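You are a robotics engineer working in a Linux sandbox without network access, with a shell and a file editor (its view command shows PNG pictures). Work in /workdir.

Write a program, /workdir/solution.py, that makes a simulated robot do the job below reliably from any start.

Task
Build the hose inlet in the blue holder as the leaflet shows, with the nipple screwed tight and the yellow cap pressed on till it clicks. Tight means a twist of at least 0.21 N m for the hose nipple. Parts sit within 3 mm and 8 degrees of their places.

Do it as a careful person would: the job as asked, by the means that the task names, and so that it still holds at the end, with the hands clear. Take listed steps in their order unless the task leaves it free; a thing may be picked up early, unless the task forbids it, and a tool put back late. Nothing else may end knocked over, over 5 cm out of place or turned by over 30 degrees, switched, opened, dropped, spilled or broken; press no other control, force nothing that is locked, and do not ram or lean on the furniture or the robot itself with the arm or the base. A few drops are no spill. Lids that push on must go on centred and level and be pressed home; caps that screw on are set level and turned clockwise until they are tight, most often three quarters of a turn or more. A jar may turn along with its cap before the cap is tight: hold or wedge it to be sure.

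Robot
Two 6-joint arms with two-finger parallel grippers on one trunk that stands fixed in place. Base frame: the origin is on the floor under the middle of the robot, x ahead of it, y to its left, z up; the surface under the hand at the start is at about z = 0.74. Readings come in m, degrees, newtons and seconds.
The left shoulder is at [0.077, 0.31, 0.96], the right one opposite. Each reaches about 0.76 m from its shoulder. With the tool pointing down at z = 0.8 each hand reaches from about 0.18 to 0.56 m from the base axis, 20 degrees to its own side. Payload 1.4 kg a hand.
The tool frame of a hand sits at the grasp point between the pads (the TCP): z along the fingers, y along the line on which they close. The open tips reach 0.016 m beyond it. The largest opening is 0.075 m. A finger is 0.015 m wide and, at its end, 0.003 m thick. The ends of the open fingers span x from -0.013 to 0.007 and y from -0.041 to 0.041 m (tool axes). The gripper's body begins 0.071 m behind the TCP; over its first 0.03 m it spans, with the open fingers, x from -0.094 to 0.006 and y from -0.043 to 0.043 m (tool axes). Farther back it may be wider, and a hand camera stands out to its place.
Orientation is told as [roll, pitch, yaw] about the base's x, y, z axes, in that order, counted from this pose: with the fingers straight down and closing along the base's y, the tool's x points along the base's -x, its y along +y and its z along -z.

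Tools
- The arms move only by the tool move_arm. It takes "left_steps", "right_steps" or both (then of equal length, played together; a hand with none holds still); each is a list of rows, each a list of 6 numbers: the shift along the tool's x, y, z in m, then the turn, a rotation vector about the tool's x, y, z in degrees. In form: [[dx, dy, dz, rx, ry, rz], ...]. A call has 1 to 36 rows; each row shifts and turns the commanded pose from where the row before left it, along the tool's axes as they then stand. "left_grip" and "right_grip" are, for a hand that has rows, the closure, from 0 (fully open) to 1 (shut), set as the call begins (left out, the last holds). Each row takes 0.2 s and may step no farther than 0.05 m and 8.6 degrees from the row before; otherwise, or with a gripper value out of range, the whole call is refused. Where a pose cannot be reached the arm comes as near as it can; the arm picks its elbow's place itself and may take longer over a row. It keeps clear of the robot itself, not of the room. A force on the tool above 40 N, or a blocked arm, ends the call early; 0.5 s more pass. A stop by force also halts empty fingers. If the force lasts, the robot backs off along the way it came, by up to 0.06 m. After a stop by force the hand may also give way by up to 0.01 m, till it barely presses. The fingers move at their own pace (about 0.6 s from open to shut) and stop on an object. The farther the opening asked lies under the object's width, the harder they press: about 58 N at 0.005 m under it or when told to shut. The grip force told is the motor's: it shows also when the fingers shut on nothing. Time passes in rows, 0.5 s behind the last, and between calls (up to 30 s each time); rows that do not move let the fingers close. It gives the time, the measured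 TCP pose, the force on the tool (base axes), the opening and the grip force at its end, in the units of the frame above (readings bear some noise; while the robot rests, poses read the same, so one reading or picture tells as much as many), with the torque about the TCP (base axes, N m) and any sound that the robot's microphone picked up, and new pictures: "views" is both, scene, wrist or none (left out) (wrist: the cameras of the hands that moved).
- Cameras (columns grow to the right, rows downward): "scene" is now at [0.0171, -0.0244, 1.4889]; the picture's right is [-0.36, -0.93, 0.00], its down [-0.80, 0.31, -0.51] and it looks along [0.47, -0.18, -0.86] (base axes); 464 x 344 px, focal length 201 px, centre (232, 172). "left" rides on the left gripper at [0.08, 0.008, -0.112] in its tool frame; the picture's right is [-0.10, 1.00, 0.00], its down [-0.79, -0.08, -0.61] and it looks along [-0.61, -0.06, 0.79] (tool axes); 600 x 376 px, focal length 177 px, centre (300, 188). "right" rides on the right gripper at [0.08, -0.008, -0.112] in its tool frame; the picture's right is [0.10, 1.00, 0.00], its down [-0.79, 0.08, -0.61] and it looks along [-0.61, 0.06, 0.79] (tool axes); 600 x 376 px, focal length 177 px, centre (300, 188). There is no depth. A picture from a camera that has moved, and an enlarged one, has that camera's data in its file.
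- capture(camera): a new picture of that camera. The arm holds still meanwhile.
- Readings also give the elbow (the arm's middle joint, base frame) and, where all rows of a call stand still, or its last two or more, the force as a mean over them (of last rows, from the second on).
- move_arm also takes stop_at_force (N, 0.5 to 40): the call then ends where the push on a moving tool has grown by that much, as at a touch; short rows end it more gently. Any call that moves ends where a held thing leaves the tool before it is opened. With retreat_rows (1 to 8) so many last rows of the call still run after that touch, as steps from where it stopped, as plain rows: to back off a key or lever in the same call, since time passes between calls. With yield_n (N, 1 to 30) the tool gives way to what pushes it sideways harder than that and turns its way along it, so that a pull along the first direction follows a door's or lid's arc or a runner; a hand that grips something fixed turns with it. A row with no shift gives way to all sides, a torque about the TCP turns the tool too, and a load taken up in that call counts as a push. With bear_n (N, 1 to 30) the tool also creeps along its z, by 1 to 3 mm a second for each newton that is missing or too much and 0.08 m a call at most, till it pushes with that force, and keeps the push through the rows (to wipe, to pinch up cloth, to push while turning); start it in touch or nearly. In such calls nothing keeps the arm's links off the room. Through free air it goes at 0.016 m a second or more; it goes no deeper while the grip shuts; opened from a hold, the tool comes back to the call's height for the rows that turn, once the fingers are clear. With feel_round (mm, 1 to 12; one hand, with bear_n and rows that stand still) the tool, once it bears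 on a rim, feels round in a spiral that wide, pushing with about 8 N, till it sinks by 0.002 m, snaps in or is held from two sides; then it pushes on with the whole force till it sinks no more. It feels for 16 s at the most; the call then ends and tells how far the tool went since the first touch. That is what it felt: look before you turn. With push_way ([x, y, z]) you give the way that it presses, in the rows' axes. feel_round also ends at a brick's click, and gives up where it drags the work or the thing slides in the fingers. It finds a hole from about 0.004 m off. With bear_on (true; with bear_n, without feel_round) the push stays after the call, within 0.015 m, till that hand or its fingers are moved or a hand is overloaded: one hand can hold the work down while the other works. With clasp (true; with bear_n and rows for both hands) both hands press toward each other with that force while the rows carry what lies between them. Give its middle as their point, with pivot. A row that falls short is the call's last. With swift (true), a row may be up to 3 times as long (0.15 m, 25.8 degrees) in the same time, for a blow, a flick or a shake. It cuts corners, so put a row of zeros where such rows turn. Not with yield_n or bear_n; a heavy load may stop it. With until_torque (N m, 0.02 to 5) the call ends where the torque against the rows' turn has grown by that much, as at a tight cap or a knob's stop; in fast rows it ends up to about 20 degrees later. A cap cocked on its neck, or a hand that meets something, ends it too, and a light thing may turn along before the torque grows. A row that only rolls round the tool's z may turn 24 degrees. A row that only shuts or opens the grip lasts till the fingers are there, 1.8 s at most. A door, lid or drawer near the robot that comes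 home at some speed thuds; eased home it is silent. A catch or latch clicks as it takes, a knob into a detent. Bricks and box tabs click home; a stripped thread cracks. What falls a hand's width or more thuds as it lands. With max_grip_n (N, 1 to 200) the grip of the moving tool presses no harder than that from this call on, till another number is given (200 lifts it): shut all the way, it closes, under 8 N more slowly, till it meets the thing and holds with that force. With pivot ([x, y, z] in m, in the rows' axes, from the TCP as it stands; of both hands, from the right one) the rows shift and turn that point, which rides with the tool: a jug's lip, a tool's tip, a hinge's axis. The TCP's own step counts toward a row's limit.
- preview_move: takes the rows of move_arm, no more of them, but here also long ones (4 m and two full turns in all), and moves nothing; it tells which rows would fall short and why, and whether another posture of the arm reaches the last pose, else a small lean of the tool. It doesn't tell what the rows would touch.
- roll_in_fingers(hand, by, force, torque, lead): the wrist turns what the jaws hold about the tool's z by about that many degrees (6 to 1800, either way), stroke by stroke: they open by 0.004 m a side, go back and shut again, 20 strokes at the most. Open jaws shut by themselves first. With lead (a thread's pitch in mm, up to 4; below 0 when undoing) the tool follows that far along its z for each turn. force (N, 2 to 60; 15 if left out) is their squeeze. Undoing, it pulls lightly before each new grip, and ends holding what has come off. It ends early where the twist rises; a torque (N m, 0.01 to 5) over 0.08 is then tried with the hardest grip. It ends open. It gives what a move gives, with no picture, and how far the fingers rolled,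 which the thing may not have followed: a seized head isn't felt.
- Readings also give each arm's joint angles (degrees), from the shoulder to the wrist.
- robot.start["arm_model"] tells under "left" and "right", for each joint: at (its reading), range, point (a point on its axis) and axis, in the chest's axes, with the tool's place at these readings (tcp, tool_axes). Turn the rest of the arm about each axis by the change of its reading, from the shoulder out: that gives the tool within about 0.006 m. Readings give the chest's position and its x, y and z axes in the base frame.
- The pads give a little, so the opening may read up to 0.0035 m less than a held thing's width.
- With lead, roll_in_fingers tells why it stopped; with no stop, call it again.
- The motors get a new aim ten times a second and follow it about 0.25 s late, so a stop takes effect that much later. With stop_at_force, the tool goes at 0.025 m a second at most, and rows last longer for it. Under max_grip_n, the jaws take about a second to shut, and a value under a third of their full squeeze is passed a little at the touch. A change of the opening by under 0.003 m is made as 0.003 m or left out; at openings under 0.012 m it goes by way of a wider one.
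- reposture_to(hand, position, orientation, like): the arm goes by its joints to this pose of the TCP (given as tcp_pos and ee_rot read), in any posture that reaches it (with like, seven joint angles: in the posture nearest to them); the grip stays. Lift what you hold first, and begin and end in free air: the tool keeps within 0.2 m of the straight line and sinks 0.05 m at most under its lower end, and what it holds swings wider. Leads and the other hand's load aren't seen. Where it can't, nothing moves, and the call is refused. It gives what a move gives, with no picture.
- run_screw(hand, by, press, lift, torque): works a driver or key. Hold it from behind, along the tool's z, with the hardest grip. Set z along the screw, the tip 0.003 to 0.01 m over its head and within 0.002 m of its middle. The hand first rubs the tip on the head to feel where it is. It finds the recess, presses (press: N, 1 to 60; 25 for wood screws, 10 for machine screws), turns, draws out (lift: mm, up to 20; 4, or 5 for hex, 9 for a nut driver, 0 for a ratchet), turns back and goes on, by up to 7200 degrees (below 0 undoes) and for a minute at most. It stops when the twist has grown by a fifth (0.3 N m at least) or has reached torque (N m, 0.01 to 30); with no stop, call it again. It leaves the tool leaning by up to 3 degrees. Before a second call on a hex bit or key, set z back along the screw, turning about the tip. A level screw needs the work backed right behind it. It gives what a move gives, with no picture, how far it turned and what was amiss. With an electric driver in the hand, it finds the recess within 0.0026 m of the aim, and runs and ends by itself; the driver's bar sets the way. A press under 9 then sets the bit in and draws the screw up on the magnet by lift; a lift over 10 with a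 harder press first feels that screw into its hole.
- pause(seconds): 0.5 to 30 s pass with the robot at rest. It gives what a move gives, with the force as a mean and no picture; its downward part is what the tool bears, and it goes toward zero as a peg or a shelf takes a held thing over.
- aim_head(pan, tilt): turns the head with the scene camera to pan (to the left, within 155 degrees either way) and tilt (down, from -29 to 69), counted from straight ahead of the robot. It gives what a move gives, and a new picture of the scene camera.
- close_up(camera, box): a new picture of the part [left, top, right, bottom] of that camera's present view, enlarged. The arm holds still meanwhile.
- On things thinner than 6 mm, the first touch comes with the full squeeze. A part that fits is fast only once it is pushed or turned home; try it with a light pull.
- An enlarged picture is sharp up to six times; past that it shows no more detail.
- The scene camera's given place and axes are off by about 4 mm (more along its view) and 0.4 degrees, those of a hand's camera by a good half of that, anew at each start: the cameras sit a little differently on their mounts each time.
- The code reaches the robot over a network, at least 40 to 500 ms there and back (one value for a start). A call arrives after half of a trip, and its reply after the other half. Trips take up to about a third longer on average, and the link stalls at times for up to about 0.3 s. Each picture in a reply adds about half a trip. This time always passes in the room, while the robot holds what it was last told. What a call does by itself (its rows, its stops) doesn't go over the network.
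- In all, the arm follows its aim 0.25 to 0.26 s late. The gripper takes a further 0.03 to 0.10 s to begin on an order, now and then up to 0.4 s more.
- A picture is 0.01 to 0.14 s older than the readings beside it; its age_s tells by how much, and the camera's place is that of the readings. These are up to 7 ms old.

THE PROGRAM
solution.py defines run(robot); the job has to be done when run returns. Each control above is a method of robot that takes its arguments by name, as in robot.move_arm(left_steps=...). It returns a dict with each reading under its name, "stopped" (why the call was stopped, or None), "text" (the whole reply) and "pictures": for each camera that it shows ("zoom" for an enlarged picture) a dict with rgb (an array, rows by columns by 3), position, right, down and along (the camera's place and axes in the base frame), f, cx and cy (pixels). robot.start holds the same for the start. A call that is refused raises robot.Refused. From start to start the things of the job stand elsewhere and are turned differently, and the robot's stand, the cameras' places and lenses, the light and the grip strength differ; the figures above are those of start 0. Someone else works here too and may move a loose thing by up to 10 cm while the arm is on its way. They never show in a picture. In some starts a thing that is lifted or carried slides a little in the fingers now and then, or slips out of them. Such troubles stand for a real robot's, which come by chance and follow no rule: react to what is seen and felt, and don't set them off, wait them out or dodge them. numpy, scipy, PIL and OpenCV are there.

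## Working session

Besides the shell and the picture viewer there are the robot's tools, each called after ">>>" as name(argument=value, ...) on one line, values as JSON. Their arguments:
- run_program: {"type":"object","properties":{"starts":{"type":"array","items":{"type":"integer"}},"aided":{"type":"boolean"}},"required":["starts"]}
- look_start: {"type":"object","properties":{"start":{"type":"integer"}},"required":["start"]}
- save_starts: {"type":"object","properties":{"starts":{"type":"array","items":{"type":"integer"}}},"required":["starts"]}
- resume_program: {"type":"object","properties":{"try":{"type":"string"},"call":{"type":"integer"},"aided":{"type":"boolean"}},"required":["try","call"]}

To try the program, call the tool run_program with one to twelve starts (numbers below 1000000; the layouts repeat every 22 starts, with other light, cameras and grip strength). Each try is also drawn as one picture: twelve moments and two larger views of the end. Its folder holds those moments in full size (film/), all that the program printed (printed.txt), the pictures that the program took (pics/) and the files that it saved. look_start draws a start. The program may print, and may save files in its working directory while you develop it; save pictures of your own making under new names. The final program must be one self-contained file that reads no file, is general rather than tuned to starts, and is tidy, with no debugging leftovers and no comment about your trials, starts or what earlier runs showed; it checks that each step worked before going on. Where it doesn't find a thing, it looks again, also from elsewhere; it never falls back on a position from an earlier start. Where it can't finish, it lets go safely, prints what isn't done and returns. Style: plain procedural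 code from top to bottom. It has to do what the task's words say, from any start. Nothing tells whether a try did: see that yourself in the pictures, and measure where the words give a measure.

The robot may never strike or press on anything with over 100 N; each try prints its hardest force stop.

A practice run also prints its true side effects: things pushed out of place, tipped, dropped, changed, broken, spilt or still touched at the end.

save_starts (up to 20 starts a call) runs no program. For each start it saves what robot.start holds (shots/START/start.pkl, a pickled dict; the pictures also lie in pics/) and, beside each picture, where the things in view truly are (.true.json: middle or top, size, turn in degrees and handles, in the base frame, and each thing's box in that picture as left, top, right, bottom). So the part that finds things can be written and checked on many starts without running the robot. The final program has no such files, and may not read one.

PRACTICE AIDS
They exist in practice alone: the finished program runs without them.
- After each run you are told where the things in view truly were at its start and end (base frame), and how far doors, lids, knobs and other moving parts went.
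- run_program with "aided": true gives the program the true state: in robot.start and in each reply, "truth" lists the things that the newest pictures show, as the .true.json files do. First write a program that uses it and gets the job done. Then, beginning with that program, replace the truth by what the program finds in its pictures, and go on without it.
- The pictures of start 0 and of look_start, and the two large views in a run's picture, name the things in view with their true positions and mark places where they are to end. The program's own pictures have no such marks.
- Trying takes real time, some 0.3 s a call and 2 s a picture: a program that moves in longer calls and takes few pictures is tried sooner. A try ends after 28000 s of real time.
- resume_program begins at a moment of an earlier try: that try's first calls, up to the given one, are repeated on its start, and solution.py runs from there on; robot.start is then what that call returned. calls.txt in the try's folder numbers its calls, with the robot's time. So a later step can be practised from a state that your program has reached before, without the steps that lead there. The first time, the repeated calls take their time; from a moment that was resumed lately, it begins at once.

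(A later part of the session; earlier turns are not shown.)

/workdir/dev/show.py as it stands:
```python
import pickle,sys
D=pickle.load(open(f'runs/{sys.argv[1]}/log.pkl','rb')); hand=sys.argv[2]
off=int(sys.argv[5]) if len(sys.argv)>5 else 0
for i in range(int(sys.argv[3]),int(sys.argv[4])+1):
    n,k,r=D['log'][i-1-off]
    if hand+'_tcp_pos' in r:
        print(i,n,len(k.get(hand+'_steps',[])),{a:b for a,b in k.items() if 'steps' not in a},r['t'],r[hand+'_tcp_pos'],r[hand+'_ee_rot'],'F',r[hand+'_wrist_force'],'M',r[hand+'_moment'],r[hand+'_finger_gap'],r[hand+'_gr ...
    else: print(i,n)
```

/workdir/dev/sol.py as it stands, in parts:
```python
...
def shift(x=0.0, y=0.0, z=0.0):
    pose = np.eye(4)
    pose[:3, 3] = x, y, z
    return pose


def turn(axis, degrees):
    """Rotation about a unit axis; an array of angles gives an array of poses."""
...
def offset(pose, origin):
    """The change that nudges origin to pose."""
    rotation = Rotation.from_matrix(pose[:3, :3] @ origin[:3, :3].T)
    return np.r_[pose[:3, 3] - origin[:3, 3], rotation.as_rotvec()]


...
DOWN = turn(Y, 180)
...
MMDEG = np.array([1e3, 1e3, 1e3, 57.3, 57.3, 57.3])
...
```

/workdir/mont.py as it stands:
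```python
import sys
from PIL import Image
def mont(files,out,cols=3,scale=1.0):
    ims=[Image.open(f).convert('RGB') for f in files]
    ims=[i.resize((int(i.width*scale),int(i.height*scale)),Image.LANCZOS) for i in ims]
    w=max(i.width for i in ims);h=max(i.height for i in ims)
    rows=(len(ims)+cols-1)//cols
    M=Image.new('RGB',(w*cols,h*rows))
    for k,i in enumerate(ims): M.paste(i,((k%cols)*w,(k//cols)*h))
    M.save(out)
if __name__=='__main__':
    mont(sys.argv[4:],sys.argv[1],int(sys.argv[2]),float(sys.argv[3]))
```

View /workdir/runs/031_start2/film.png

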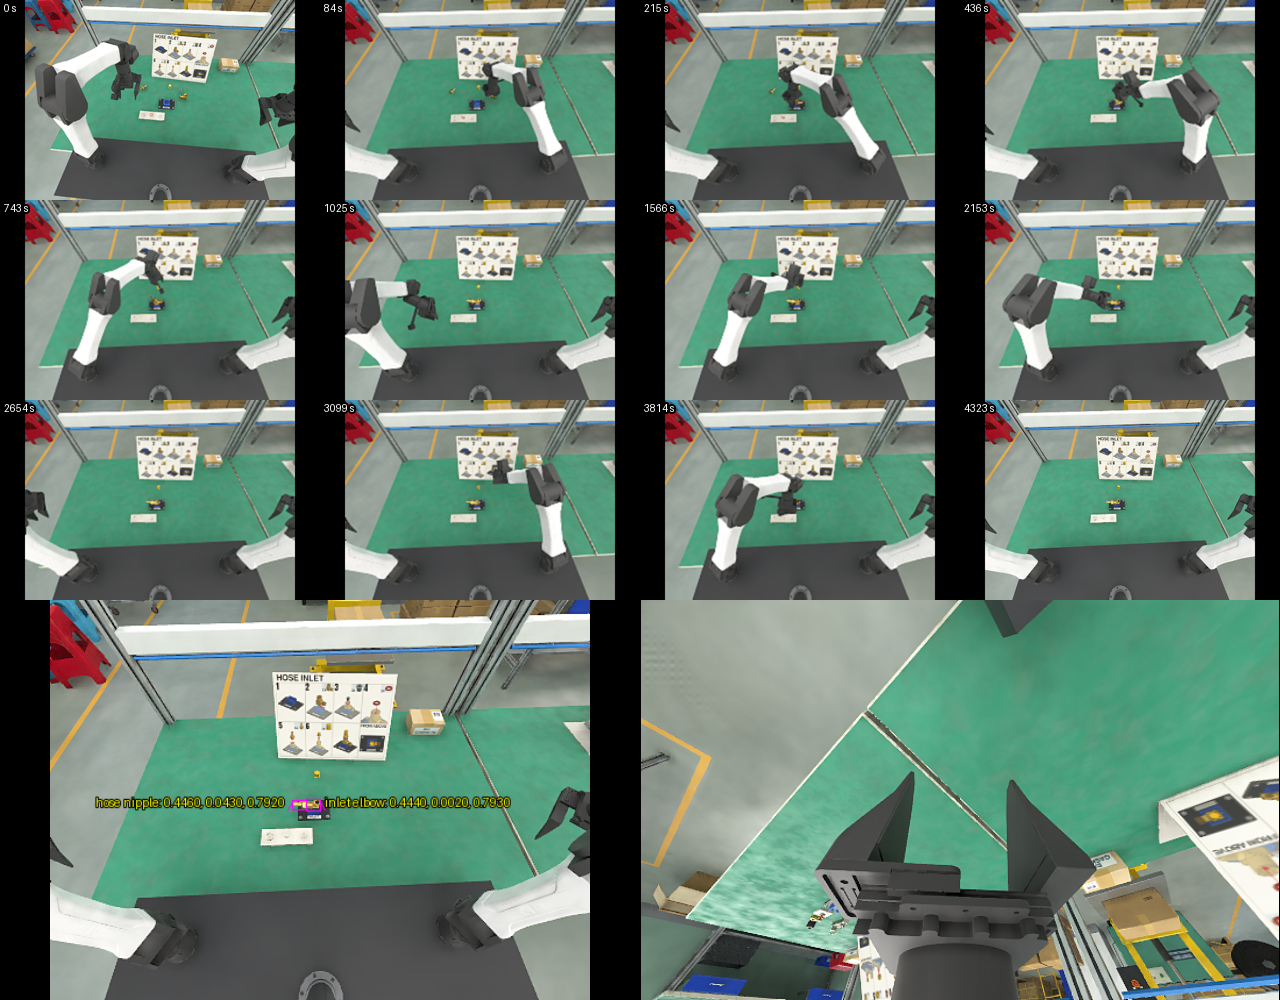

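```bash
cd /workdir; python dev/show.py 031_start2 right 276 312; cd runs/031_start2; python ../../mont.py /tmp/m.png 4 0.55 fit_054.jpg fit_058.jpg fit_068.jpg fit_070.jpg fit_072.jpg fit_073.jpg fit_074.jpg fit_075.jpg fit_076.jpg fit_036.jpg fit_048.jpg fit_051.jpg
```

```text
276 move_arm 1 {'right_grip': 0.6533333333333333, 'max_grip_n': 200} 639.3 [0.4462, 0.0063, 0.8483] [-1.8, -10.3, -39.7] F [0.0, -0.6, -0.2] M [-0.03, -0.03, 0.0] 0.0256 0.1 
277 move_arm 27 {} 645.3 [0.4488, 0.0031, 0.8448] [1.9, -10.1, 108.8] F [1.5, 1.5, -0.3] M [0.0, -0.01, -0.01] 0.0256 0.1 
278 close_up
279 close_up
280 move_arm 2 {} 647.1 [0.4509, -0.002, 0.8453] [2.3, -10.1, 109.0] F [0.4, 0.3, 0.8] M [-0.04, 0.01, -0.02] 0.0256 0.0 
281 move_arm 1 {} 648.0 [0.4507, -0.0053, 0.8412] [2.5, -10.2, 109.0] F [1.4, 1.1, 0.1] M [0.02, -0.03, -0.01] 0.0256 0.0 
282 move_arm 1 {} 648.9 [0.4518, -0.0065, 0.8434] [2.4, -10.3, 109.0] F [3.1, 3.1, 0.4] M [0.02, 0.04, 0.0] 0.0256 0.0 
283 move_arm 1 {'right_grip': 1.0, 'max_grip_n': 35} 650.3 [0.4522, -0.0054, 0.8461] [2.0, -10.3, 109.1] F [1.5, 1.4, 0.4] M [0.03, 0.0, -0.02] 0.0116 33.8 
284 move_arm 8 {} 652.6 [0.449, -0.0018, 0.8465] [1.2, -8.5, 79.2] F [4.5, 1.7, 2.4] M [-0.02, -0.01, 0.04] 0.0116 33.7 
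285 move_arm 7 {} 654.6 [0.4483, -0.0014, 0.8461] [0.2, -8.4, 49.7] F [1.8, 0.4, 1.1] M [-0.01, 0.02, 0.06] 0.0116 33.4 
286 move_arm 7 {} 657.0 [0.4483, -0.001, 0.8463] [-0.6, -8.6, 19.8] F [4.7, 2.0, 0.8] M [-0.09, 0.02, 0.05] 0.0116 33.5 
287 move_arm 7 {} 659.5 [0.4483, -0.0006, 0.8455] [-1.1, -9.1, -10.2] F [-3.9, -4.9, 0.1] M [0.02, -0.01, -0.03] 0.0116 33.8 
288 move_arm 7 {} 661.6 [0.4488, -0.0001, 0.8454] [-1.5, -9.8, -40.2] F [-1.9, -3.9, 0.2] M [0.03, -0.02, 0.05] 0.0116 32.8 
289 move_arm 2 {} 662.7 [0.4481, 0.0025, 0.8458] [-2.5, -11.0, -40.0] F [-2.9, -4.3, -0.6] M [-0.02, -0.02, 0.04] 0.0116 33.7 
290 move_arm 1 {'right_grip': 0.6533333333333333, 'max_grip_n': 200} 663.7 [0.4457, 0.0073, 0.8468] [-2.0, -10.2, -40.0] F [-0.2, -0.3, -0.2] M [-0.04, -0.01, -0.02] 0.0256 0.0 
291 move_arm 27 {} 669.8 [0.4486, 0.0062, 0.8469] [1.8, -10.2, 109.1] F [1.8, 0.5, 1.1] M [-0.02, 0.02, -0.03] 0.0256 0.0 
292 close_up
293 close_up
294 move_arm 3 {} 671.7 [0.4493, -0.0043, 0.8407] [2.3, -10.1, 109.0] F [1.4, 0.6, -0.7] M [-0.02, 0.0, -0.02] 0.0256 0.0 
295 move_arm 1 {} 672.6 [0.4518, -0.0063, 0.8428] [2.3, -10.1, 109.1] F [-1.3, -1.2, -0.1] M [-0.01, 0.0, -0.04] 0.0256 0.1 
296 move_arm 1 {'right_grip': 1.0, 'max_grip_n': 35} 673.9 [0.453, -0.0058, 0.8457] [2.1, -10.3, 109.1] F [-3.9, -3.2, 0.7] M [0.01, -0.02, -0.01] 0.0116 33.2 
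297 move_arm 8 {} 676.1 [0.4485, -0.0019, 0.8457] [1.0, -8.3, 79.4] F [-3.2, -2.8, -0.3] M [-0.01, 0.0, -0.01] 0.0116 34.8 
298 move_arm 7 {} 678.2 [0.4482, -0.0012, 0.8463] [0.0, -8.1, 49.6] F [3.8, 1.6, 1.9] M [0.0, 0.02, 0.04] 0.0116 33.9 
299 move_arm 7 {} 680.2 [0.4476, -0.0005, 0.8459] [-0.7, -8.6, 19.8] F [2.0, -0.2, 2.1] M [-0.03, -0.01, 0.02] 0.0116 33.6 
300 move_arm 7 {} 682.4 [0.4483, -0.0001, 0.8458] [-1.3, -9.0, -10.2] F [4.9, 2.3, 2.0] M [0.0, 0.04, 0.08] 0.0116 34.0 
301 move_arm 7 {} 684.4 [0.4484, 0.0008, 0.8452] [-1.6, -9.8, -40.0] F [0.3, -1.2, 1.6] M [0.03, 0.01, 0.06] 0.0116 34.2 
302 move_arm 3 {} 685.7 [0.4475, 0.0034, 0.846] [-2.7, -11.3, -39.6] F [-0.5, -3.1, -0.2] M [-0.08, -0.03, 0.03] 0.0116 34.2 
303 move_arm 1 {'right_grip': 0.6533333333333333, 'max_grip_n': 200} 686.7 [0.4441, 0.0118, 0.848] [-1.9, -10.3, -39.6] F [-1.9, -1.3, -0.3] M [-0.01, -0.01, -0.01] 0.0256 0.0 
304 move_arm 27 {} 692.7 [0.4479, 0.006, 0.8454] [2.2, -10.0, 109.0] F [-2.6, -3.3, -0.4] M [-0.01, 0.03, 0.01] 0.0256 0.9 
305 close_up
306 close_up
307 move_arm 4 {} 694.9 [0.4451, 0.0191, 0.8508] [1.7, -10.3, 109.2] F [-1.1, -1.8, -0.5] M [0.0, -0.01, 0.0] 0.0256 0.0 
308 move_arm 1 {'right_grip': 0.4853333333333333, 'max_grip_n': 200} 695.9 [0.4449, 0.0193, 0.8509] [1.8, -10.4, 109.2] F [-1.6, -1.9, 0.3] M [0.0, -0.01, 0.04] 0.0386 0.0 
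309 move_arm 3 {} 697.2 [0.4437, 0.0205, 0.864] [1.8, -10.4, 109.2] F [-0.5, -0.3, -0.1] M [0.01, -0.03, 0.01] 0.0386 0.0 
310 move_arm 2 {} 698.2 [0.4428, 0.0188, 0.8679] [2.2, -10.2, 109.1] F [-2.0, -3.8, -0.7] M [-0.01, 0.01, 0.0] 0.0386 0.0 
311 move_arm 1 {} 699.1 [0.4433, 0.02, 0.8736] [1.8, -10.4, 109.2] F [-1.0, -0.8, -0.4] M [0.03, -0.03, 0.01] 0.0386 0.0 
312 move_arm 1 {} 699.9 [0.4453, 0.021, 0.8783] [1.6, -10.5, 109.2] F [-1.6, -1.6, 0.1] M [-0.03, 0.01, -0.02] 0.0386 0.1 
```

View /tmp/m.png

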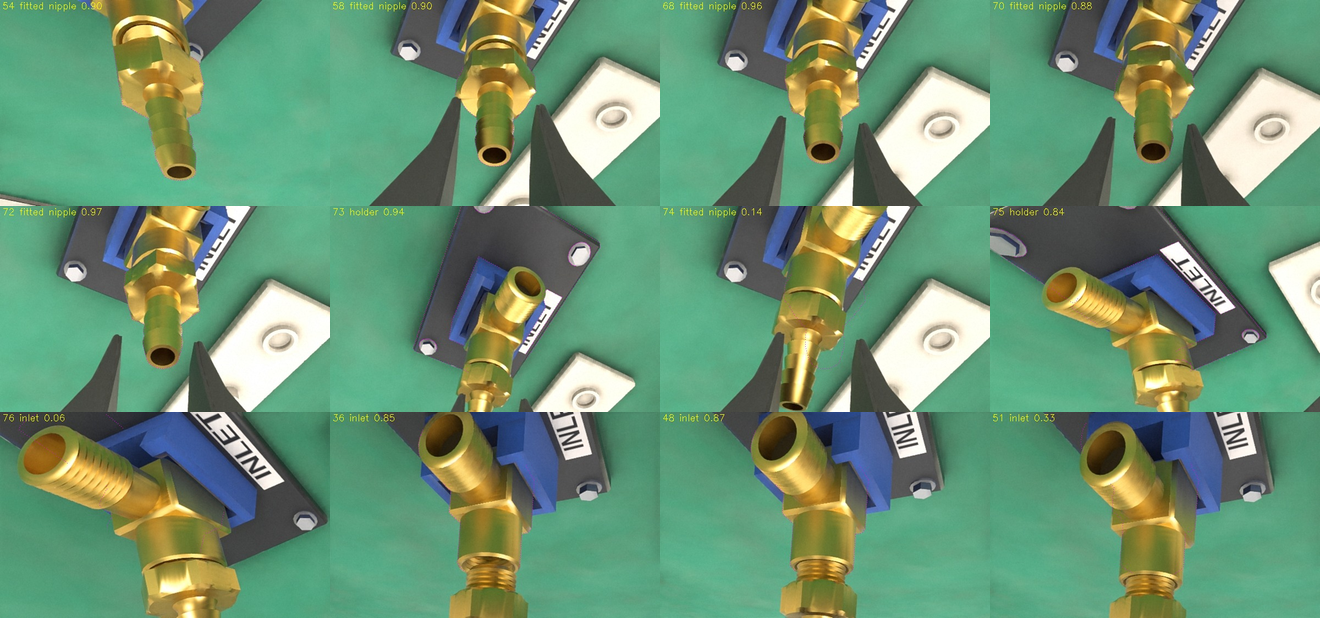

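```bash
cd /workdir; cat > dev/drift.py <<'EOF'
import sys, pickle; sys.path.insert(0,'dev')
from sol import *
run_, state, hand, a, b = sys.argv[1:6]
D = pickle.load(open(f'runs/{run_}/log.pkl','rb'))
aim = pickle.load(open('runs/'+state,'rb'))['aim'][hand]
def rd(r):
    roll,pitch,yaw = r[hand+'_ee_rot']
    return shift(*r[hand+'_tcp_pos']) @ turn(Z, yaw) @ turn(Y, pitch) @ turn(X, roll) @ DOWN
for i,(n,k,r) in enumerate(D['log'][:int(b)],1):
    if n!='move_arm' or hand+'_steps' not in k: continue
    before=aim
    for row in k[hand+'_steps']:
        st=shift(*row[:3]); st[:3,:3]=Rotation.from_rotvec(np.radians(row[3:])).as_matrix(); aim=aim@st
    if i>=int(a): print(i,len(k[hand+'_steps']),k.get(hand+'_grip',''),'move',(offset(aim,before)*MMDEG).round(1),'lead',(offset(aim,rd(r))*MMDEG).round(1),'F',r[hand+'_wrist_force'])
EOF
python dev/drift.py 031_start2 030_start2/state_2.pkl right 30 312
```

```text
36 25  move [ 124.   450.7 -160.3   29.3   26.1  -14.5] lead [ 0.9 -0.4 -1.7  0.2  0.2 -0.3] F [-2.6, -0.7, -0.3]
37 1 0.6573333333333333 move [ 0. -0.  0.  0.  0. -0.] lead [ 1.3 -0.  -1.5  0.3 -0.  -0.3] F [-0.1, -0.8, 0.0]
39 7  move [ -0.3   0.2 -30.7   0.6  -0.1  -0.2] lead [ 2.5 -0.4 -2.3  0.4  0.  -0.1] F [-1.9, -0.1, 0.4]
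40 1  move [ 0.8 -0.4 -1.2 -0.1 -0.2  0. ] lead [ 2.8 -0.8 -2.4  0.2 -0.1 -0.1] F [-0.8, -0.5, 0.2]
42 4  move [  1.3  -0.3 -16.    0.    0.2  -0. ] lead [ 3.1 -1.  -2.9  0.2  0.  -0.2] F [-0.7, -0.5, 1.0]
43 1  move [ 0.3 -0.5 -1.  -0.1 -0.1  0. ] lead [ 3.6 -1.5 -1.9  0.  -0.2 -0.1] F [-0.1, -0.5, 0.4]
44 1  move [ 0.4 -0.5 -0.  -0.1 -0.1 -0. ] lead [ 3.  -1.6 -1.9 -0.1 -0.1 -0.1] F [-0.2, -0.6, 1.3]
45 1 1.0 move [0. 0. 0. 0. 0. 0.] lead [ 3.2 -1.4 -1.5 -0.2  0.  -0.1] F [-0.1, 0.3, 0.5]
46 2  move [0.  0.  6.5 0.  0.  0. ] lead [ 4.2 -1.   1.9 -0.1 -0.3 -0.1] F [0.7, 1.2, -2.0]
47 1  move [ 0.7  0.3  3.5  0.1 -0.3 -0. ] lead [ 4.3 -0.9  2.8  0.  -0.7 -0.1] F [-0.1, 0.3, -1.5]
48 8  move [ 0.3  0.2 37.9  0.1 -0.4  0. ] lead [ 3.5 -0.7  2.2  0.3 -0.5 -0.4] F [1.7, -0.1, -2.5]
50 26  move [ 114.1   81.4   52.5    2.2 -103.3   91.3] lead [ 5.3  2.2  1.7  0.3 -0.9 -0. ] F [0.2, 0.2, 0.5]
55 2  move [ 5.6  2.6 -6.1  0.2 -0.9 -0. ] lead [ 6.5  2.1  2.7  0.8 -1.2  0. ] F [-1.1, -0.5, -0.4]
62 3  move [  1.5   0.4 -12.9   0.2  -0.3   0.2] lead [ 5.6  0.7  0.6  0.5 -1.1 -0. ] F [-1.8, -1.3, -0.1]
63 1  move [-0.5 -1.2 -2.1 -0.1  0.  -0.1] lead [ 5.3  0.8  1.   0.4 -0.9 -0. ] F [-0.1, 0.4, -0.5]
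64 1  move [-0.3 -0.3 -0.  -0.1  0.1 -0. ] lead [ 5.1  0.4  1.   0.4 -0.8 -0. ] F [0.6, 0.7, 0.0]
65 1  move [-0.3 -0.4  0.  -0.1  0.1 -0. ] lead [ 5.4  0.6  2.1  0.3 -0.8 -0. ] F [0.8, -0.1, 0.0]
69 1  move [ 0.5 -0.1  0.  -0.  -0.2 -0. ] lead [ 5.9  0.5  2.1  0.3 -0.9 -0. ] F [0.5, 0.9, -0.8]
70 1  move [ 0.5 -0.4 -0.  -0.1 -0.1 -0. ] lead [ 6.1  0.5  2.3  0.2 -1.   0. ] F [-1.2, -1.6, -1.1]
71 1  move [ 0.3 -0.2  0.  -0.1 -0.1  0. ] lead [ 6.3  1.3  2.7  0.6 -1.   0.2] F [-0.6, -0.4, -0.4]
72 1  move [ 0.2  0.3  0.   0.1 -0.1 -0. ] lead [ 5.6  0.5  2.   0.6 -1.   0.1] F [-2.1, 0.0, -0.2]
73 1  move [-0.2 -0.3 -0.  -0.1  0.1  0. ] lead [ 5.4  0.2  1.9  0.5 -0.9  0.1] F [-0.5, 0.7, -1.1]
74 1  move [-0.2 -0.3  0.  -0.1  0.1  0. ] lead [ 5.2 -0.   1.9  0.5 -0.9  0.1] F [-1.0, 0.4, -1.0]
75 1  move [-0.2 -0.3  0.  -0.1  0.1 -0. ] lead [ 4.6  0.1  1.9  0.3 -0.7  0. ] F [0.1, 0.2, -0.2]
76 1  move [-0.4 -0.   0.  -0.   0.1 -0. ] lead [ 4.4 -0.4  1.8  0.3 -0.6  0. ] F [-1.1, -0.3, -0.3]
77 1  move [-0.3 -0.3  0.  -0.1  0.1  0. ] lead [ 4.2 -0.7  1.9  0.2 -0.5  0. ] F [0.1, -0.5, -1.0]
78 1  move [-0.3 -0.3 -0.  -0.1  0.1  0. ] lead [ 5.8  1.1  3.5  0.8 -0.8 -0.3] F [-0.6, 0.5, -0.9]
79 1  move [ 0.6  0.7  0.9  0.2 -0.2  0. ] lead [ 5.7  1.4  3.7  0.8 -0.8 -0.1] F [1.1, -0.3, -0.7]
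80 1  move [ 0.2  0.5 -0.   0.2 -0.1  0. ] lead [ 5.3  1.2  3.5  0.9 -0.8 -0.2] F [-1.0, -0.9, 0.4]
84 1  move [-0.1  0.6  0.   0.2  0.  -0. ] lead [ 5.4  1.6  3.5  0.9 -0.9 -0.1] F [-1.7, 0.4, -0.8]
88 1  move [ 0.   0.4  0.   0.1 -0.  -0. ] lead [ 4.5  1.1  2.   0.9 -0.8 -0.2] F [-0.3, -1.5, -0.8]
89 1  move [-0.5 -0.3  0.  -0.1  0.1  0. ] lead [ 3.8  0.9  1.8  0.8 -0.6 -0.2] F [0.8, -0.2, -0.3]
90 1  move [-0.6 -0.3  0.  -0.1  0.2  0. ] lead [ 4.3  0.9  2.8  0.7 -0.6 -0.2] F [1.2, 1.4, -1.6]
94 1  move [-0.2  0.4  0.   0.1  0.1 -0. ] lead [ 4.   1.5  3.   0.9 -0.5 -0.2] F [0.7, 0.3, -0.9]
98 1  move [-0.2  0.3 -0.   0.1  0.1 -0. ] lead [ 4.   1.5  2.8  0.8 -0.6 -0.1] F [0.2, 0.4, -0.8]
99 1  move [-0.1 -0.3 -4.3  0.1  0.1 -0.2] lead [ 3.4 -0.1 -0.4  0.6 -0.3 -0.2] F [-2.4, -1.5, 0.3]
100 1  move [-0.5 -1.2 -3.4 -0.1  0.2 -0.1] lead [ 4.1 -0.2 -0.9  0.6 -0.4 -0.3] F [-0.4, 0.7, -0.1]
101 1  move [ 0.2 -0.3 -0.9 -0.1 -0.1 -0. ] lead [ 3.9 -0.4  0.1  0.5 -0.5 -0.2] F [2.1, 1.2, 1.0]
102 1  move [-0.  -0.3 -2.5 -0.  -0.  -0. ] lead [ 3.4 -0.6 -1.6  0.2 -0.3 -0.2] F [-0.1, -0.1, 1.8]
103 1  move [-0.3 -0.3 -1.9 -0.2  0.1 -0.1] lead [ 3.2 -1.6 -3.8  0.1 -0.1 -0.2] F [-1.3, -1.2, 1.8]
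104 1  move [-0.2 -0.7 -2.1 -0.2  0.2 -0. ] lead [ 2.9 -2.3 -5.7 -0.1  0.1 -0.3] F [-1.7, -1.6, 4.2]
105 2  move [-0.3 -0.9  7.2 -0.3  0.3 -0.1] lead [ 3.5 -3.1  0.9 -0.1 -0.1 -0.5] F [-2.9, -1.8, -1.2]
106 2  move [ 0.3 -0.9  6.7 -0.  -0.1 -0.2] lead [ 2.6 -3.1  6.2 -0.1 -0.4 -0.5] F [2.8, 2.4, -3.8]
107 2  move [-0.7 -0.1  5.3  0.  -0.2  0. ] lead [ 2.3 -2.8  6.  -0.1 -0.5 -0.5] F [2.0, 1.7, -4.1]
111 2  move [ 3.3  4.5  1.5  0.5 -0.6 -0. ] lead [ 6.9  2.4  7.1  0.9 -1.4 -0.1] F [0.1, -0.4, -2.0]
112 1  move [ 1.5  2.1  0.   0.3 -0.3  0.2] lead [ 4.4  1.5  2.8  0.6 -0.7  0. ] F [1.8, 0.8, 0.0]
113 1  move [-1.1  0.3 -2.9 -0.1  0.3  0.2] lead [ 3.7  1.3  1.2  0.6 -0.4  0. ] F [-0.6, 0.4, -0.1]
114 1  move [-0.7 -0.1 -1.8 -0.   0.3  0. ] lead [ 4.3  1.6  2.7  0.7 -0.8 -0.1] F [0.9, 0.0, 0.4]
118 1  move [-0.6  0.4  0.   0.1  0.2 -0. ] lead [ 4.2  1.8  2.9  0.8 -0.7 -0.1] F [0.2, -0.6, -0.8]
119 1  move [-0.4 -0.1  0.  -0.   0.1 -0. ] lead [ 2.9  2.7  2.9  0.7 -0.7  0.1] F [-0.3, -0.3, 1.0]
120 1  move [-0.8  0.4  0.   0.1  0.2  0. ] lead [ 2.8  1.9  2.6  0.7 -0.4  0.1] F [0.4, 0.1, 0.2]
121 1  move [-0.6 -0.3 -0.  -0.7  0.2  0.2] lead [ 4.4  2.9  3.5  0.6 -1.2  0.1] F [0.4, 0.5, -0.5]
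122 1  move [ 0.6  0.4 -0.   0.1 -0.2  0. ] lead [ 5.2  2.3  3.2  0.7 -1.3 -0. ] F [-0.5, -1.3, -1.4]
123 1  move [ 0.7 -0.1 -0.  -0.  -0.2 -0. ] lead [ 2.4  1.4  1.7  0.6 -0.7  0.1] F [-1.2, -0.6, -2.4]
124 1  move [-1.3 -0.6 -0.6 -0.4  0.1  0.1] lead [ 4.5  1.3  4.1  0.3 -0.9  0.1] F [1.3, -0.2, -0.7]
125 1  move [ 0.6 -0.3  1.  -0.1 -0.2 -0. ] lead [ 4.1  2.3  5.2  0.3 -1.   0.1] F [-1.1, -1.0, -0.7]
126 1  move [ 0.1  0.4  1.   0.1 -0.  -0. ] lead [ 5.1  2.2  5.9  0.5 -1.  -0.1] F [0.4, -0.4, -2.0]
127 1  move [ 0.6  0.1  0.9  0.  -0.2 -0. ] lead [ 6.5  1.9  6.5  0.6 -1.3 -0.2] F [1.4, 0.9, -1.6]
128 1  move [ 1.  -0.1  0.8 -0.  -0.3  0. ] lead [ 6.6  2.4  5.7  0.8 -1.2  0.1] F [0.6, 0.6, -0.7]
129 1  move [ 0.5  0.2 -0.   0.1 -0.1 -0. ] lead [ 6.6  3.   5.7  0.9 -1.3  0.1] F [0.2, 0.4, -1.0]
130 1  move [ 0.3  0.4 -0.   0.1 -0.1  0. ] lead [ 5.5  3.2  4.9  0.7 -1.3 -0.2] F [0.2, 0.0, 0.3]
131 1  move [-0.4  0.3 -0.   0.1  0.1 -0. ] lead [ 5.4  2.8  4.4  0.8 -1.1 -0.1] F [-0.6, 0.4, -0.4]
132 1  move [-0.3 -0.1 -0.7 -0.   0.1 -0. ] lead [ 4.6  2.2  3.3  0.7 -0.9 -0.3] F [-2.7, -0.8, -0.7]
133 1  move [-0.5 -0.3 -0.9 -0.1  0.1 -0. ] lead [ 4.4  1.8  2.4  0.5 -0.8 -0.2] F [-0.1, -0.8, -0.6]
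134 1  move [-0.4 -0.4 -0.9 -0.1  0.1 -0. ] lead [ 4.2  1.3  2.1  0.4 -0.7 -0.2] F [1.5, -0.2, 0.2]
135 1  move [-0.3 -0.4 -0.6 -0.1  0.1 -0. ] lead [ 4.   1.   1.5  0.3 -0.6 -0.2] F [0.0, -0.6, 0.2]
136 1  move [-0.3 -0.4 -0.6 -0.1  0.1 -0. ] lead [ 3.7  0.6  0.8  0.2 -0.5 -0.2] F [0.2, -0.5, 0.1]
137 1  move [-0.3 -0.4 -0.6 -0.1  0.1  0. ] lead [ 4.5  1.4  1.9  0.6 -0.7 -0.1] F [-0.9, -0.1, -1.4]
141 1  move [ 0.6  0.4  0.   0.1 -0.2 -0. ] lead [ 5.   1.6  2.1  0.6 -0.9 -0.1] F [-0.8, -1.3, 0.4]
142 1  move [ 0.3 -0.   0.  -0.  -0.1  0. ] lead [ 4.5  0.9  1.6  0.7 -0.9 -0.2] F [-1.0, -1.3, 0.4]
143 1  move [-0.1 -0.4  0.  -0.1  0.   0. ] lead [ 4.4  0.5  1.6  0.6 -0.9 -0.2] F [-0.3, -0.2, -0.1]
144 1  move [-0.1 -0.4  0.  -0.1  0.  -0. ] lead [ 4.4  0.   1.5  0.4 -0.9 -0.2] F [0.1, 0.0, -0.1]
145 1  move [-0.  -0.4  0.  -0.1  0.   0. ] lead [ 4.4  0.1  1.8  0.3 -0.9 -0.2] F [0.4, 0.1, 1.0]
149 1  move [ 0.1  0.2 -4.8  0.   0.4 -0.1] lead [ 5.1  1.2  0.4  0.3 -0.5 -0.3] F [-0.3, -0.8, 0.3]
150 1  move [ 0.2  0.3 -1.3  0.1 -0.   0. ] lead [ 5.   2.   1.1  0.4 -0.6 -0.1] F [-2.8, -1.4, -0.6]
151 1  move [ 0.   0.6  0.   0.2 -0.  -0. ] lead [ 5.7  1.2  1.1  0.5 -0.5 -0.3] F [-0.6, -0.3, -0.1]
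152 1  move [ 0.5 -0.2 -3.2  0.   0.3 -0.2] lead [ 4.4  0.9 -0.9  0.4 -0.3 -0.3] F [-4.3, -2.9, 1.1]
153 1  move [-0.6 -0.2 -2.1 -0.   0.2 -0.1] lead [ 3.7  0.9 -3.   0.4 -0.1 -0.5] F [-2.2, -1.1, 2.4]
154 1  move [-0.7 -0.  -2.1 -0.   0.2 -0.1] lead [ 3.2  0.5 -5.   0.  -0.1 -0. ] F [-1.8, -1.2, 4.5]
155 2  move [-0.8 -0.4  7.1 -0.3  0.2  0.3] lead [ 3.4 -1.   1.4 -0.1  0.1 -0.2] F [2.7, 0.1, -2.9]
156 2  move [-0.  -1.3  6.4 -0.1  0.2 -0.1] lead [ 3.2 -0.9  7.5  0.1 -0.  -0.3] F [-1.0, 0.4, -2.9]
160 1  move [-0.   0.1  4.5  0.1 -0.1  0. ] lead [ 2.6 -0.1  7.6  0.2 -0.1 -0.3] F [0.8, 1.3, -2.2]
161 1  move [-0.2 -0.   1.  -0.   0.1 -0. ] lead [ 2.7 -0.7  8.2  0.2 -0.  -0.4] F [0.9, 1.4, -4.9]
162 1  move [-0.1 -0.3  0.8 -0.1  0.   0. ] lead [ 2.9 -0.3  7.3  0.1 -0.  -0.4] F [0.0, 0.8, -2.5]
166 1  move [ 0.1  0.3 -4.6  0.1  0.  -0.1] lead [ 3.2 -0.6  3.2  0.2  0.  -0.6] F [1.6, 2.0, -1.0]
167 1  move [ 0.3 -0.4 -4.   0.2 -0.1 -0.2] lead [ 3.6 -0.4  0.9  0.1  0.2 -0.2] F [1.8, 1.1, -1.9]
168 1  move [ 0.3  0.  -2.4 -0.   0.1  0.2] lead [ 3.3 -0.2  2.   0.2  0.1 -0.2] F [-0.4, 0.0, -1.7]
169 1  move [-0.1  0.1 -2.8  0.  -0.   0.1] lead [ 3.2 -0.2  0.8  0.3 -0.  -0.1] F [-0.5, -0.3, -0.5]
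170 1  move [-0.1  0.1 -1.4  0.   0.   0. ] lead [ 3.1 -0.1 -0.7  0.3 -0.  -0.1] F [0.0, -1.2, -0.3]
171 1  move [-0.1  0.1 -1.4  0.   0.   0. ] lead [ 3.1 -0.3 -2.   0.3  0.  -0.1] F [-0.9, -0.5, 0.5]
172 1 0.6573333333333333 move [ 0. -0. -0.  0.  0.  0.] lead [ 2.5 -0.1 -0.8  0.1  0.2 -0.1] F [-2.8, -1.1, -0.7]
173 3  move [ 0.  -0.  13.5  0.   0.   0. ] lead [ 2.3 -1.   4.1  0.3 -0.2 -0. ] F [1.0, 0.9, -0.9]
174 1  move [-0.2 -0.8  4.9  0.2 -0.3  0.1] lead [ 1.8 -1.7  2.5  0.2 -0.1 -0. ] F [2.1, 0.7, -0.6]
175 2  move [-0.  -0.   6.5  0.  -0.  -0. ] lead [ 3.2 -0.9  4.4  0.3 -0.3  0. ] F [0.1, -0.5, -0.7]
176 1  move [ 0.8  0.5  2.   0.1 -0.1  0. ] lead [ 3.9 -0.4  4.5  0.3 -0.4 -0. ] F [-0.3, 1.0, 0.1]
177 6  move [ 1.2  0.8 26.9  0.  -0.2 -0. ] lead [ 3.   0.2  2.3  0.3 -0.6  0. ] F [0.1, -1.2, -0.2]
178 4  move [-32.8  51.9  11.8   5.   19.2  -4.9] lead [ 2.7  0.7 -2.6  0.1  0.1  0. ] F [-3.0, -0.8, -0.3]
182 12  move [ 31.6 -50.1 -15.7 -34.2 -14.1  59.6] lead [ 2.   1.  -1.3 -0.2 -0.3  0. ] F [4.9, 4.6, 0.9]
183 1 0.6533333333333333 move [ 0. -0. -0.  0.  0.  0.] lead [ 2.9  0.5 -0.4 -0.1 -0.4 -0.1] F [1.9, 0.3, -0.1]
186 7  move [  2.3   0.2 -33.4  -0.3  -0.6   0.3] lead [ 3.1 -1.5 -4.  -0.3 -0.3  0. ] F [0.9, -0.5, 0.5]
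187 1  move [-0.  -1.1 -3.6 -0.1  0.1  0.1] lead [ 3.9 -1.3 -2.1 -0.2 -0.2 -0.2] F [0.7, -0.9, 0.0]
190 1  move [ 0.9 -0.1 -0.  -0.  -0.2  0. ] lead [ 4.2 -0.4 -1.9 -0.2 -0.5 -0.1] F [-5.1, -3.6, -0.9]
191 1  move [ 0.5  0.4  0.   0.1 -0.1 -0. ] lead [ 2.6 -1.8 -2.9 -0.4 -0.1 -0.2] F [0.2, 0.6, 0.0]
192 1  move [-0.6 -0.5  0.  -0.1  0.2  0. ] lead [ 2.6 -0.5 -0.8 -0.2 -0.1 -0.1] F [3.7, 3.1, -0.8]
193 1 1.0 move [ 0.  0.  0.  0. -0.  0.] lead [ 3.3 -0.7 -2.3  0.  -0.3 -0.2] F [1.7, 0.6, 0.8]
194 7  move [ -4.8   1.4  -0.7  -0.5   0.3 -29.9] lead [-0.1  0.4 -3.1  0.3  0.3 -0.4] F [3.5, 1.6, 2.5]
195 7  move [ -1.5   1.1   0.1  -1.   -0.1 -30.1] lead [ 0.5  0.1 -2.7  0.6  0.4 -0.5] F [-2.6, -3.1, 0.9]
196 7  move [ -0.5   1.5   0.1  -1.   -0.1 -30. ] lead [ 1.1  0.1 -2.6  0.3  0.3 -0.5] F [1.4, 0.5, 2.1]
197 7  move [  0.6   1.7   0.1  -1.   -0.1 -30. ] lead [ 1.3 -0.1 -2.2  0.3 -0.  -0.4] F [-1.1, -1.3, -0.3]
198 7  move [  1.2   1.3   0.   -1.   -0.1 -30.1] lead [ 1.9 -0.1 -2.1  0.2 -0.  -0.6] F [-1.5, -2.6, 0.4]
199 1  move [-1.9  0.1  2.1 -0.2  0.   0.6] lead [ 0.8 -0.4  0.  -0.   0.1 -0.2] F [-2.6, -2.5, -0.8]
200 1 0.6533333333333333 move [ 0. -0.  0.  0.  0.  0.] lead [ 1.6  0.4 -0.5  0.1  0.  -0.2] F [-3.9, -3.2, 0.0]
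201 27  move [  3.8  -6.1   0.5   5.1   1.  149.4] lead [ 0.3 -2.   0.2  0.1  0.1  0. ] F [1.3, 0.1, 0.2]
204 1  move [ 0.  -0.7  0.  -0.2 -0.   0. ] lead [ 2.1 -1.3  1.   0.2 -0.1 -0.1] F [-3.8, -3.0, -1.1]
205 1  move [ 0.8  0.   0.   0.  -0.2 -0. ] lead [ 0.9 -1.5 -2.3  0.  -0.2 -0.1] F [-4.5, -4.3, -0.8]
206 1  move [-0.2 -0.1 -1.5 -0.   0.   0. ] lead [ 1.1 -1.9 -2.7  0.  -0.2 -0.1] F [-0.6, 0.7, -0.4]
207 1  move [ 0.  -0.3 -0.9 -0.1 -0.  -0. ] lead [ 2.  -1.6 -0.8  0.1 -0.3 -0.1] F [-0.2, 0.8, -0.4]
208 1 1.0 move [-0. -0. -0.  0. -0.  0.] lead [ 1.8 -2.5 -2.9 -0.1 -0.2 -0.1] F [0.9, 0.6, 0.8]
209 7  move [ -2.8   1.8  -1.2  -0.6  -0.  -29.7] lead [ 0.6 -1.1 -4.6  0.3  0.5 -0.5] F [4.9, 2.8, 1.2]
210 7  move [ -1.1   0.4   0.1  -1.   -0.1 -30. ] lead [ 0.9 -1.7 -3.8  0.3  0.7 -0.5] F [-1.7, -1.0, 0.3]
211 7  move [ -0.4   0.9   0.1  -1.   -0.1 -30. ] lead [ 0.6 -1.6 -4.1  0.2  0.8 -0.7] F [4.6, 2.3, 2.4]
212 7  move [  0.1   1.4   0.1  -1.   -0.1 -30. ] lead [ 0.4 -1.8 -3.3  0.4  0.7 -0.6] F [-1.9, -1.1, -0.5]
213 7  move [  0.8   1.2   0.   -1.   -0.1 -30.1] lead [ 0.8 -1.4 -2.9  0.2  0.6 -0.9] F [-1.5, -1.3, 2.1]
214 1  move [-0.8  1.4  2.9 -0.2 -0.6  0.9] lead [ 0.6 -0.9 -0.5  0.2  0.2  0. ] F [1.1, 0.0, 1.7]
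215 1 0.6533333333333333 move [ 0.  0.  0. -0.  0.  0.] lead [ 1.7 -1.5 -1.3  0.4 -0.  -0.1] F [-1.3, -1.4, 0.7]
216 27  move [  3.2  -5.8  -0.4   4.2   1.2 149.1] lead [ 2.  -4.7 -2.1 -0.   0.2 -0.1] F [5.1, 3.7, 1.0]
219 1  move [ 1.7 -2.6 -1.3  0.  -0.   0.1] lead [ 4.1 -4.8  0.   0.2 -0.2 -0.2] F [-4.1, -3.3, -0.6]
220 1  move [ 1.5 -1.1  0.4  0.2 -0.1 -0.1] lead [ 3.3 -5.1 -1.7  0.3 -0.1 -0.2] F [1.6, 1.8, 0.3]
221 1  move [ 0.1 -0.5 -0.7 -0.1 -0.   0. ] lead [ 3.6 -5.6 -2.2  0.2 -0.2 -0.2] F [0.8, 0.8, -0.6]
222 1  move [ 0.2 -0.5 -0.6 -0.1 -0.  -0. ] lead [ 4.5 -5.5 -1.   0.1 -0.3 -0.2] F [1.9, 0.8, 0.5]
223 1  move [ 0.6 -0.2  0.  -0.1 -0.2  0. ] lead [ 4.1 -5.   0.9  0.1 -0.3 -0.2] F [3.2, 3.1, 0.2]
224 1  move [ 0.1  0.2  1.2  0.  -0.   0. ] lead [ 3.9 -4.8  0.8  0.2 -0.3 -0.2] F [-1.6, -1.8, -0.1]
225 1 1.0 move [-0. -0.  0. -0. -0.  0.] lead [ 3.4 -5.   0.1  0.3 -0.2 -0.3] F [-1.4, -1.3, 0.6]
226 7  move [ -5.7   5.3  -2.6  -0.7   0.2 -29.8] lead [ 0.7 -1.7 -2.4  0.4  0.7 -0.8] F [-0.9, -2.0, 0.3]
227 7  move [ -1.1  -0.    0.1  -1.   -0.1 -30. ] lead [ 0.1 -1.9 -2.3  0.5  0.5 -0.5] F [-4.7, -4.4, 0.3]
228 7  move [ -0.8   0.9   0.1  -1.   -0.1 -30. ] lead [ 0.5 -2.8 -2.4  0.6  0.7 -0.6] F [2.1, 0.5, 0.8]
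229 7  move [  0.2   1.    0.1  -1.   -0.1 -30. ] lead [-0.  -1.7 -1.9  0.5  0.5 -0.4] F [-5.2, -4.0, -0.4]
230 7  move [  0.8   1.6   0.   -1.   -0.1 -30.1] lead [ 0.9 -1.9 -1.9  0.5  0.5 -0.1] F [-3.2, -2.9, 0.8]
231 1  move [-0.9  1.9  1.9 -0.5 -0.5  0.1] lead [ 0.4 -0.5 -0.4  0.4  0.3 -0.1] F [-1.2, -1.3, -0.3]
232 1 0.6533333333333333 move [-0.  0.  0.  0.  0. -0.] lead [ 0.5 -1.  -0.3  0.3  0.2 -0.1] F [-1.6, -1.9, 0.3]
233 27  move [  3.6  -5.9   0.7   4.5   1.5 149.8] lead [ 1.8 -4.4 -2.2  0.2  0.1  0.3] F [0.3, -0.4, 0.0]
236 1  move [ 0.9 -2.9 -2.   0.1  0.1  0.4] lead [ 4.4 -6.9  0.6  0.4 -0.3 -0.3] F [-4.1, -2.8, -1.3]
237 1  move [ 2.2 -2.4  1.6  0.2 -0.2 -0.4] lead [ 3.7 -6.9  0.4  0.2 -0.1 -0.2] F [3.3, 2.0, 0.0]
238 1  move [ 0.1 -0.5  0.  -0.1 -0.   0. ] lead [ 4.2 -6.8  2.   0.2 -0.4 -0.3] F [0.2, 1.8, -0.6]
239 1  move [ 0.3 -0.2  1.  -0.1 -0.1  0. ] lead [ 3.9 -6.1  3.   0.1 -0.5 -0.2] F [0.7, 0.3, -0.1]
240 1  move [ 0.   0.3  1.   0.1 -0.   0. ] lead [ 3.7 -6.7  0.3  0.2 -0.4 -0.2] F [-3.8, -3.1, 0.0]
241 1  move [-0.1 -0.2 -0.9 -0.   0.   0. ] lead [ 3.4 -6.9 -0.8 -0.  -0.3 -0.1] F [-0.3, -0.3, 0.0]
242 1 1.0 move [-0. -0.  0.  0.  0. -0.] lead [ 3.5 -6.8 -0.4  0.1 -0.4 -0.2] F [-3.6, -1.7, -0.9]
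243 7  move [ -5.4   6.6  -4.1  -1.    0.2 -29.7] lead [ 1.  -2.8 -4.7  0.4  0.7 -0.6] F [2.3, 0.9, 1.9]
244 7  move [ -0.9  -0.6   0.1  -1.   -0.1 -30. ] lead [ 0.  -4.3 -4.9  0.6  0.6 -0.7] F [1.9, 2.1, 1.1]
245 7  move [ -0.9  -0.    0.1  -1.   -0.1 -30. ] lead [-1.1 -4.4 -4.7  0.5  0.7 -0.5] F [3.6, 2.3, 0.6]
246 7  move [ -0.5   0.9   0.1  -1.   -0.1 -30. ] lead [-1.4 -3.5 -3.9  0.4  1.  -0.6] F [-2.9, -2.7, -0.4]
247 7  move [  0.4   1.5   0.   -1.   -0.1 -30.1] lead [-1.2 -3.1 -4.3  0.5  0.8 -0.2] F [6.3, 3.4, 1.7]
248 2  move [ 1.2  3.1  4.3 -0.5 -0.8  0.2] lead [ 0.6 -1.1  0.2  0.8  0.2  0.1] F [-0.9, -3.0, -0.2]
249 1 0.6533333333333333 move [-0.  0.  0.  0.  0.  0.] lead [ 2.  -3.5 -2.9  0.7  0.2 -0.2] F [-0.4, 0.3, -0.5]
250 27  move [  2.6  -5.5  -1.8   4.2   1.6 149.7] lead [ 3.3 -7.7 -1.8  0.3  0.2 -0.2] F [-5.1, -3.8, -0.4]
253 2  move [ 2.3 -6.1 -2.9 -0.   0.1  0.1] lead [ 3.8 -6.9 -0.2  0.2 -0.2 -0.1] F [4.3, 4.2, 0.0]
254 1  move [ 0.8 -0.3  1.  -0.1 -0.2 -0. ] lead [ 3.4 -6.7 -1.4  0.1 -0.4 -0.1] F [-1.6, -1.0, -0.7]
255 1 1.0 move [ 0. -0.  0.  0. -0. -0.] lead [ 2.5 -6.4 -0.9 -0.1 -0.1 -0.2] F [5.4, 4.7, 0.8]
256 7  move [ -4.7   6.7  -1.8  -0.8  -0.1 -29.9] lead [ 0.9 -3.1 -2.2  0.8  0.4 -0.6] F [-2.0, -2.9, 1.0]
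257 7  move [ -0.9  -0.7   0.1  -1.   -0.1 -30. ] lead [ 1.2 -4.6 -2.3  0.7  0.7 -0.6] F [-0.3, -1.8, -0.3]
258 7  move [ -0.4  -0.    0.1  -1.   -0.1 -30. ] lead [ 0.6 -5.  -2.4  0.5  0.7 -0.8] F [4.0, 2.2, 1.9]
259 7  move [  0.    0.7   0.1  -1.   -0.1 -30. ] lead [ 0.1 -4.9 -2.4  0.4  0.6 -0.4] F [5.0, 4.5, 0.6]
260 7  move [  0.6   1.    0.   -1.   -0.1 -30.1] lead [ 0.8 -5.3 -1.4  0.6  0.4 -0.4] F [-5.1, -4.3, -0.2]
261 2  move [-0.8  5.3  1.4 -0.6 -0.4  0.4] lead [ 0.2 -2.1 -0.4  1.3  0.3 -0.1] F [-0.7, -2.6, 0.5]
262 1 0.6533333333333333 move [ 0.  0. -0. -0.  0.  0.] lead [ 0.3 -4.8 -2.3  0.8  0.2  0.1] F [0.2, -0.5, 0.1]
263 27  move [  3.3  -6.7   1.1   4.8   1.7 149.6] lead [ 3.1 -8.1 -1.3  0.2 -0.  -0.1] F [-4.8, -3.9, -1.2]
266 2  move [ 2.4 -6.3 -2.   0.  -0.1  0.2] lead [  4.  -10.3   1.    0.3  -0.3  -0.1] F [5.3, 4.0, 0.5]
267 1  move [ 1.  -2.3  1.8  0.2 -0.2 -0.1] lead [ 4.7 -9.8  0.6  0.4 -0.2 -0.1] F [1.2, 0.2, -0.4]
268 1  move [ 0.6 -0.3  0.  -0.1 -0.2 -0. ] lead [ 5.  -9.9  0.5  0.3 -0.4 -0.2] F [3.4, 3.3, 0.4]
269 1 1.0 move [-0. -0.  0.  0. -0. -0.] lead [ 3.9 -9.3 -1.5  0.  -0.2 -0.2] F [0.0, -1.0, 0.2]
270 7  move [ -5.8   9.6  -3.1  -1.    0.3 -29.9] lead [ 1.3 -3.6 -5.2  0.9  0.7 -0.3] F [2.0, 0.8, 1.6]
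271 7  move [ -0.8  -1.    0.1  -1.   -0.1 -30. ] lead [ 0.8 -4.7 -5.1  0.6  0.7 -0.7] F [4.4, 2.5, 2.8]
272 7  move [ -0.6  -0.    0.1  -1.   -0.1 -30. ] lead [ 0.6 -5.8 -5.   0.8  0.8 -0.4] F [4.3, 2.0, 1.4]
273 7  move [  0.    0.5   0.1  -1.   -0.1 -30. ] lead [ 0.5 -6.2 -4.4  0.9  0.7 -0.3] F [-1.1, -2.3, -0.2]
274 7  move [  0.8   0.6   0.   -1.   -0.1 -30.1] lead [ 0.9 -5.9 -4.3  0.8  0.8 -0.6] F [2.6, 0.2, 1.6]
275 2  move [-0.9  5.9  4.3 -0.8 -0.8  0.6] lead [ 0.6 -1.6 -0.7  1.1  0.4 -0.2] F [4.3, 1.9, -0.4]
276 1 0.6533333333333333 move [ 0. -0.  0.  0.  0. -0.] lead [ 2.4 -6.  -2.2  0.6  0.1 -0.2] F [0.0, -0.6, -0.2]
277 27  move [  3.2  -6.5  -1.8   4.2   2.  149.4] lead [ 3.  -9.3 -0.5  0.2  0.2  0. ] F [1.5, 1.5, -0.3]
280 2  move [ 3.  -7.9 -1.   0.   0.2  0.2] lead [  3.9 -12.1  -2.    0.3   0.   -0. ] F [0.4, 0.3, 0.8]
281 1  move [ 0.6 -2.7 -1.   0.2 -0.1 -0.1] lead [  4.7 -11.5   1.1   0.5  -0.3  -0.2] F [1.4, 1.1, 0.1]
282 1  move [ 0.6 -0.4  1.3 -0.1 -0.2 -0. ] lead [  4.2 -10.7   0.2   0.3  -0.4  -0.2] F [3.1, 3.1, 0.4]
283 1 1.0 move [ 0.  0.  0.  0. -0.  0.] lead [  3.8 -11.8  -2.5   0.1  -0.   -0.2] F [1.5, 1.4, 0.4]
284 8  move [ -5.9  11.2  -2.8  -1.1  -0.  -29.9] lead [ 1.1 -4.2 -5.7  1.   0.6 -0.1] F [4.5, 1.7, 2.4]
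285 7  move [ -0.7  -1.2   0.1  -1.   -0.2 -30. ] lead [ 1.1 -5.8 -5.2  0.9  0.8 -0.5] F [1.8, 0.4, 1.1]
286 7  move [ -0.4  -0.4   0.1  -1.   -0.1 -30. ] lead [ 0.7 -6.5 -5.3  0.9  0.8 -0.4] F [4.7, 2.0, 0.8]
287 7  move [ -0.    0.4   0.1  -1.   -0.1 -30. ] lead [ 0.6 -6.5 -4.5  0.8  0.8 -0.4] F [-3.9, -4.9, 0.1]
288 7  move [  0.9   0.8   0.   -1.   -0.1 -30.1] lead [ 1.  -6.2 -4.3  0.8  0.8 -0.4] F [-1.9, -3.9, 0.2]
289 2  move [-1.   6.2  4.3 -0.8 -0.8  0.4] lead [ 0.7 -2.6 -0.4  1.5  0.3 -0. ] F [-2.9, -4.3, -0.6]
290 1 0.6533333333333333 move [ 0. -0. -0.  0. -0.  0.] lead [ 3.1 -7.4 -1.4  0.6 -0.  -0.1] F [-0.2, -0.3, -0.2]
291 27  move [  3.2  -6.3  -1.8   4.3   2.1 149.6] lead [  3.4 -12.6  -3.3   0.    0.3  -0.3] F [1.8, 0.5, 1.1]
294 3  move [  3.2 -11.   -3.6  -0.1   0.2  -0. ] lead [  5.9 -13.1  -0.8   0.2   0.   -0.3] F [1.4, 0.6, -0.7]
295 1  move [ 1.5 -1.1  1.2  0.2 -0.1 -0.1] lead [  4.8 -12.2  -1.7   0.3  -0.   -0.5] F [-1.3, -1.2, -0.1]
296 1 1.0 move [ 0. -0. -0.  0. -0. -0.] lead [  3.6 -12.7  -4.6   0.1   0.1  -0.4] F [-3.9, -3.2, 0.7]
297 8  move [ -6.5  12.5  -1.4  -1.1  -0.2 -29.7] lead [ 1.6 -4.1 -6.   1.2  0.8 -0.3] F [-3.2, -2.8, -0.3]
298 7  move [ -0.5  -1.2   0.1  -1.   -0.2 -30. ] lead [ 1.4 -6.  -6.4  1.2  0.8 -0.3] F [3.8, 1.6, 1.9]
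299 7  move [ -0.4  -0.5   0.1  -1.   -0.1 -30. ] lead [ 1.5 -7.2 -5.9  0.9  0.9 -0.4] F [2.0, -0.2, 2.1]
300 7  move [  0.3   0.1   0.1  -1.   -0.1 -30. ] lead [ 1.2 -7.4 -5.7  0.9  0.7 -0.4] F [4.9, 2.3, 2.0]
301 7  move [  0.8   1.2   0.   -1.   -0.1 -30.1] lead [ 1.9 -7.2 -5.1  0.9  0.7 -0.6] F [0.3, -1.2, 1.6]
302 3  move [-1.9  7.2  5.1 -0.9 -0.7  0.6] lead [ 0.9 -2.6 -0.8  1.8  0.5 -0.2] F [-0.5, -3.1, -0.2]
303 1 0.6533333333333333 move [-0. -0.  0.  0.  0.  0.] lead [  4.3 -11.   -2.8   0.5   0.2  -0.3] F [-1.9, -1.3, -0.3]
304 27  move [  3.5  -7.2  -2.6   4.5   2.2 149.4] lead [  4.  -12.4  -2.8   0.3   0.   -0.2] F [-2.6, -3.3, -0.4]
307 4  move [-3.9 12.2  3.1 -0.2  0.1  0.1] lead [  2.9 -13.4  -5.   -0.3   0.4  -0.3] F [-1.1, -1.8, -0.5]
308 1 0.4853333333333333 move [ 0.  0.  0.  0. -0. -0.] lead [  3.1 -13.6  -5.1  -0.3   0.3  -0.3] F [-1.6, -1.9, 0.3]
309 3  move [-0.1 -0.  13.5  0.  -0.  -0. ] lead [  4.2 -14.8  -4.7  -0.3   0.3  -0.3] F [-0.5, -0.3, -0.1]
310 2  move [ 0.  -0.   6.5  0.  -0.  -0. ] lead [  5.1 -13.1  -2.1  -0.   -0.   -0.2] F [-2.0, -3.8, -0.7]
311 1  move [ 0.6  1.2  2.8  0.2 -0.2  0. ] lead [  5.2 -13.1  -5.   -0.1   0.1  -0.3] F [-1.0, -0.8, -0.4]
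312 1  move [ 0.3  0.3  3.9 -0.   0.  -0. ] lead [  3.5 -13.8  -5.8  -0.3   0.3  -0.2] F [-1.6, -1.6, 0.1]
```

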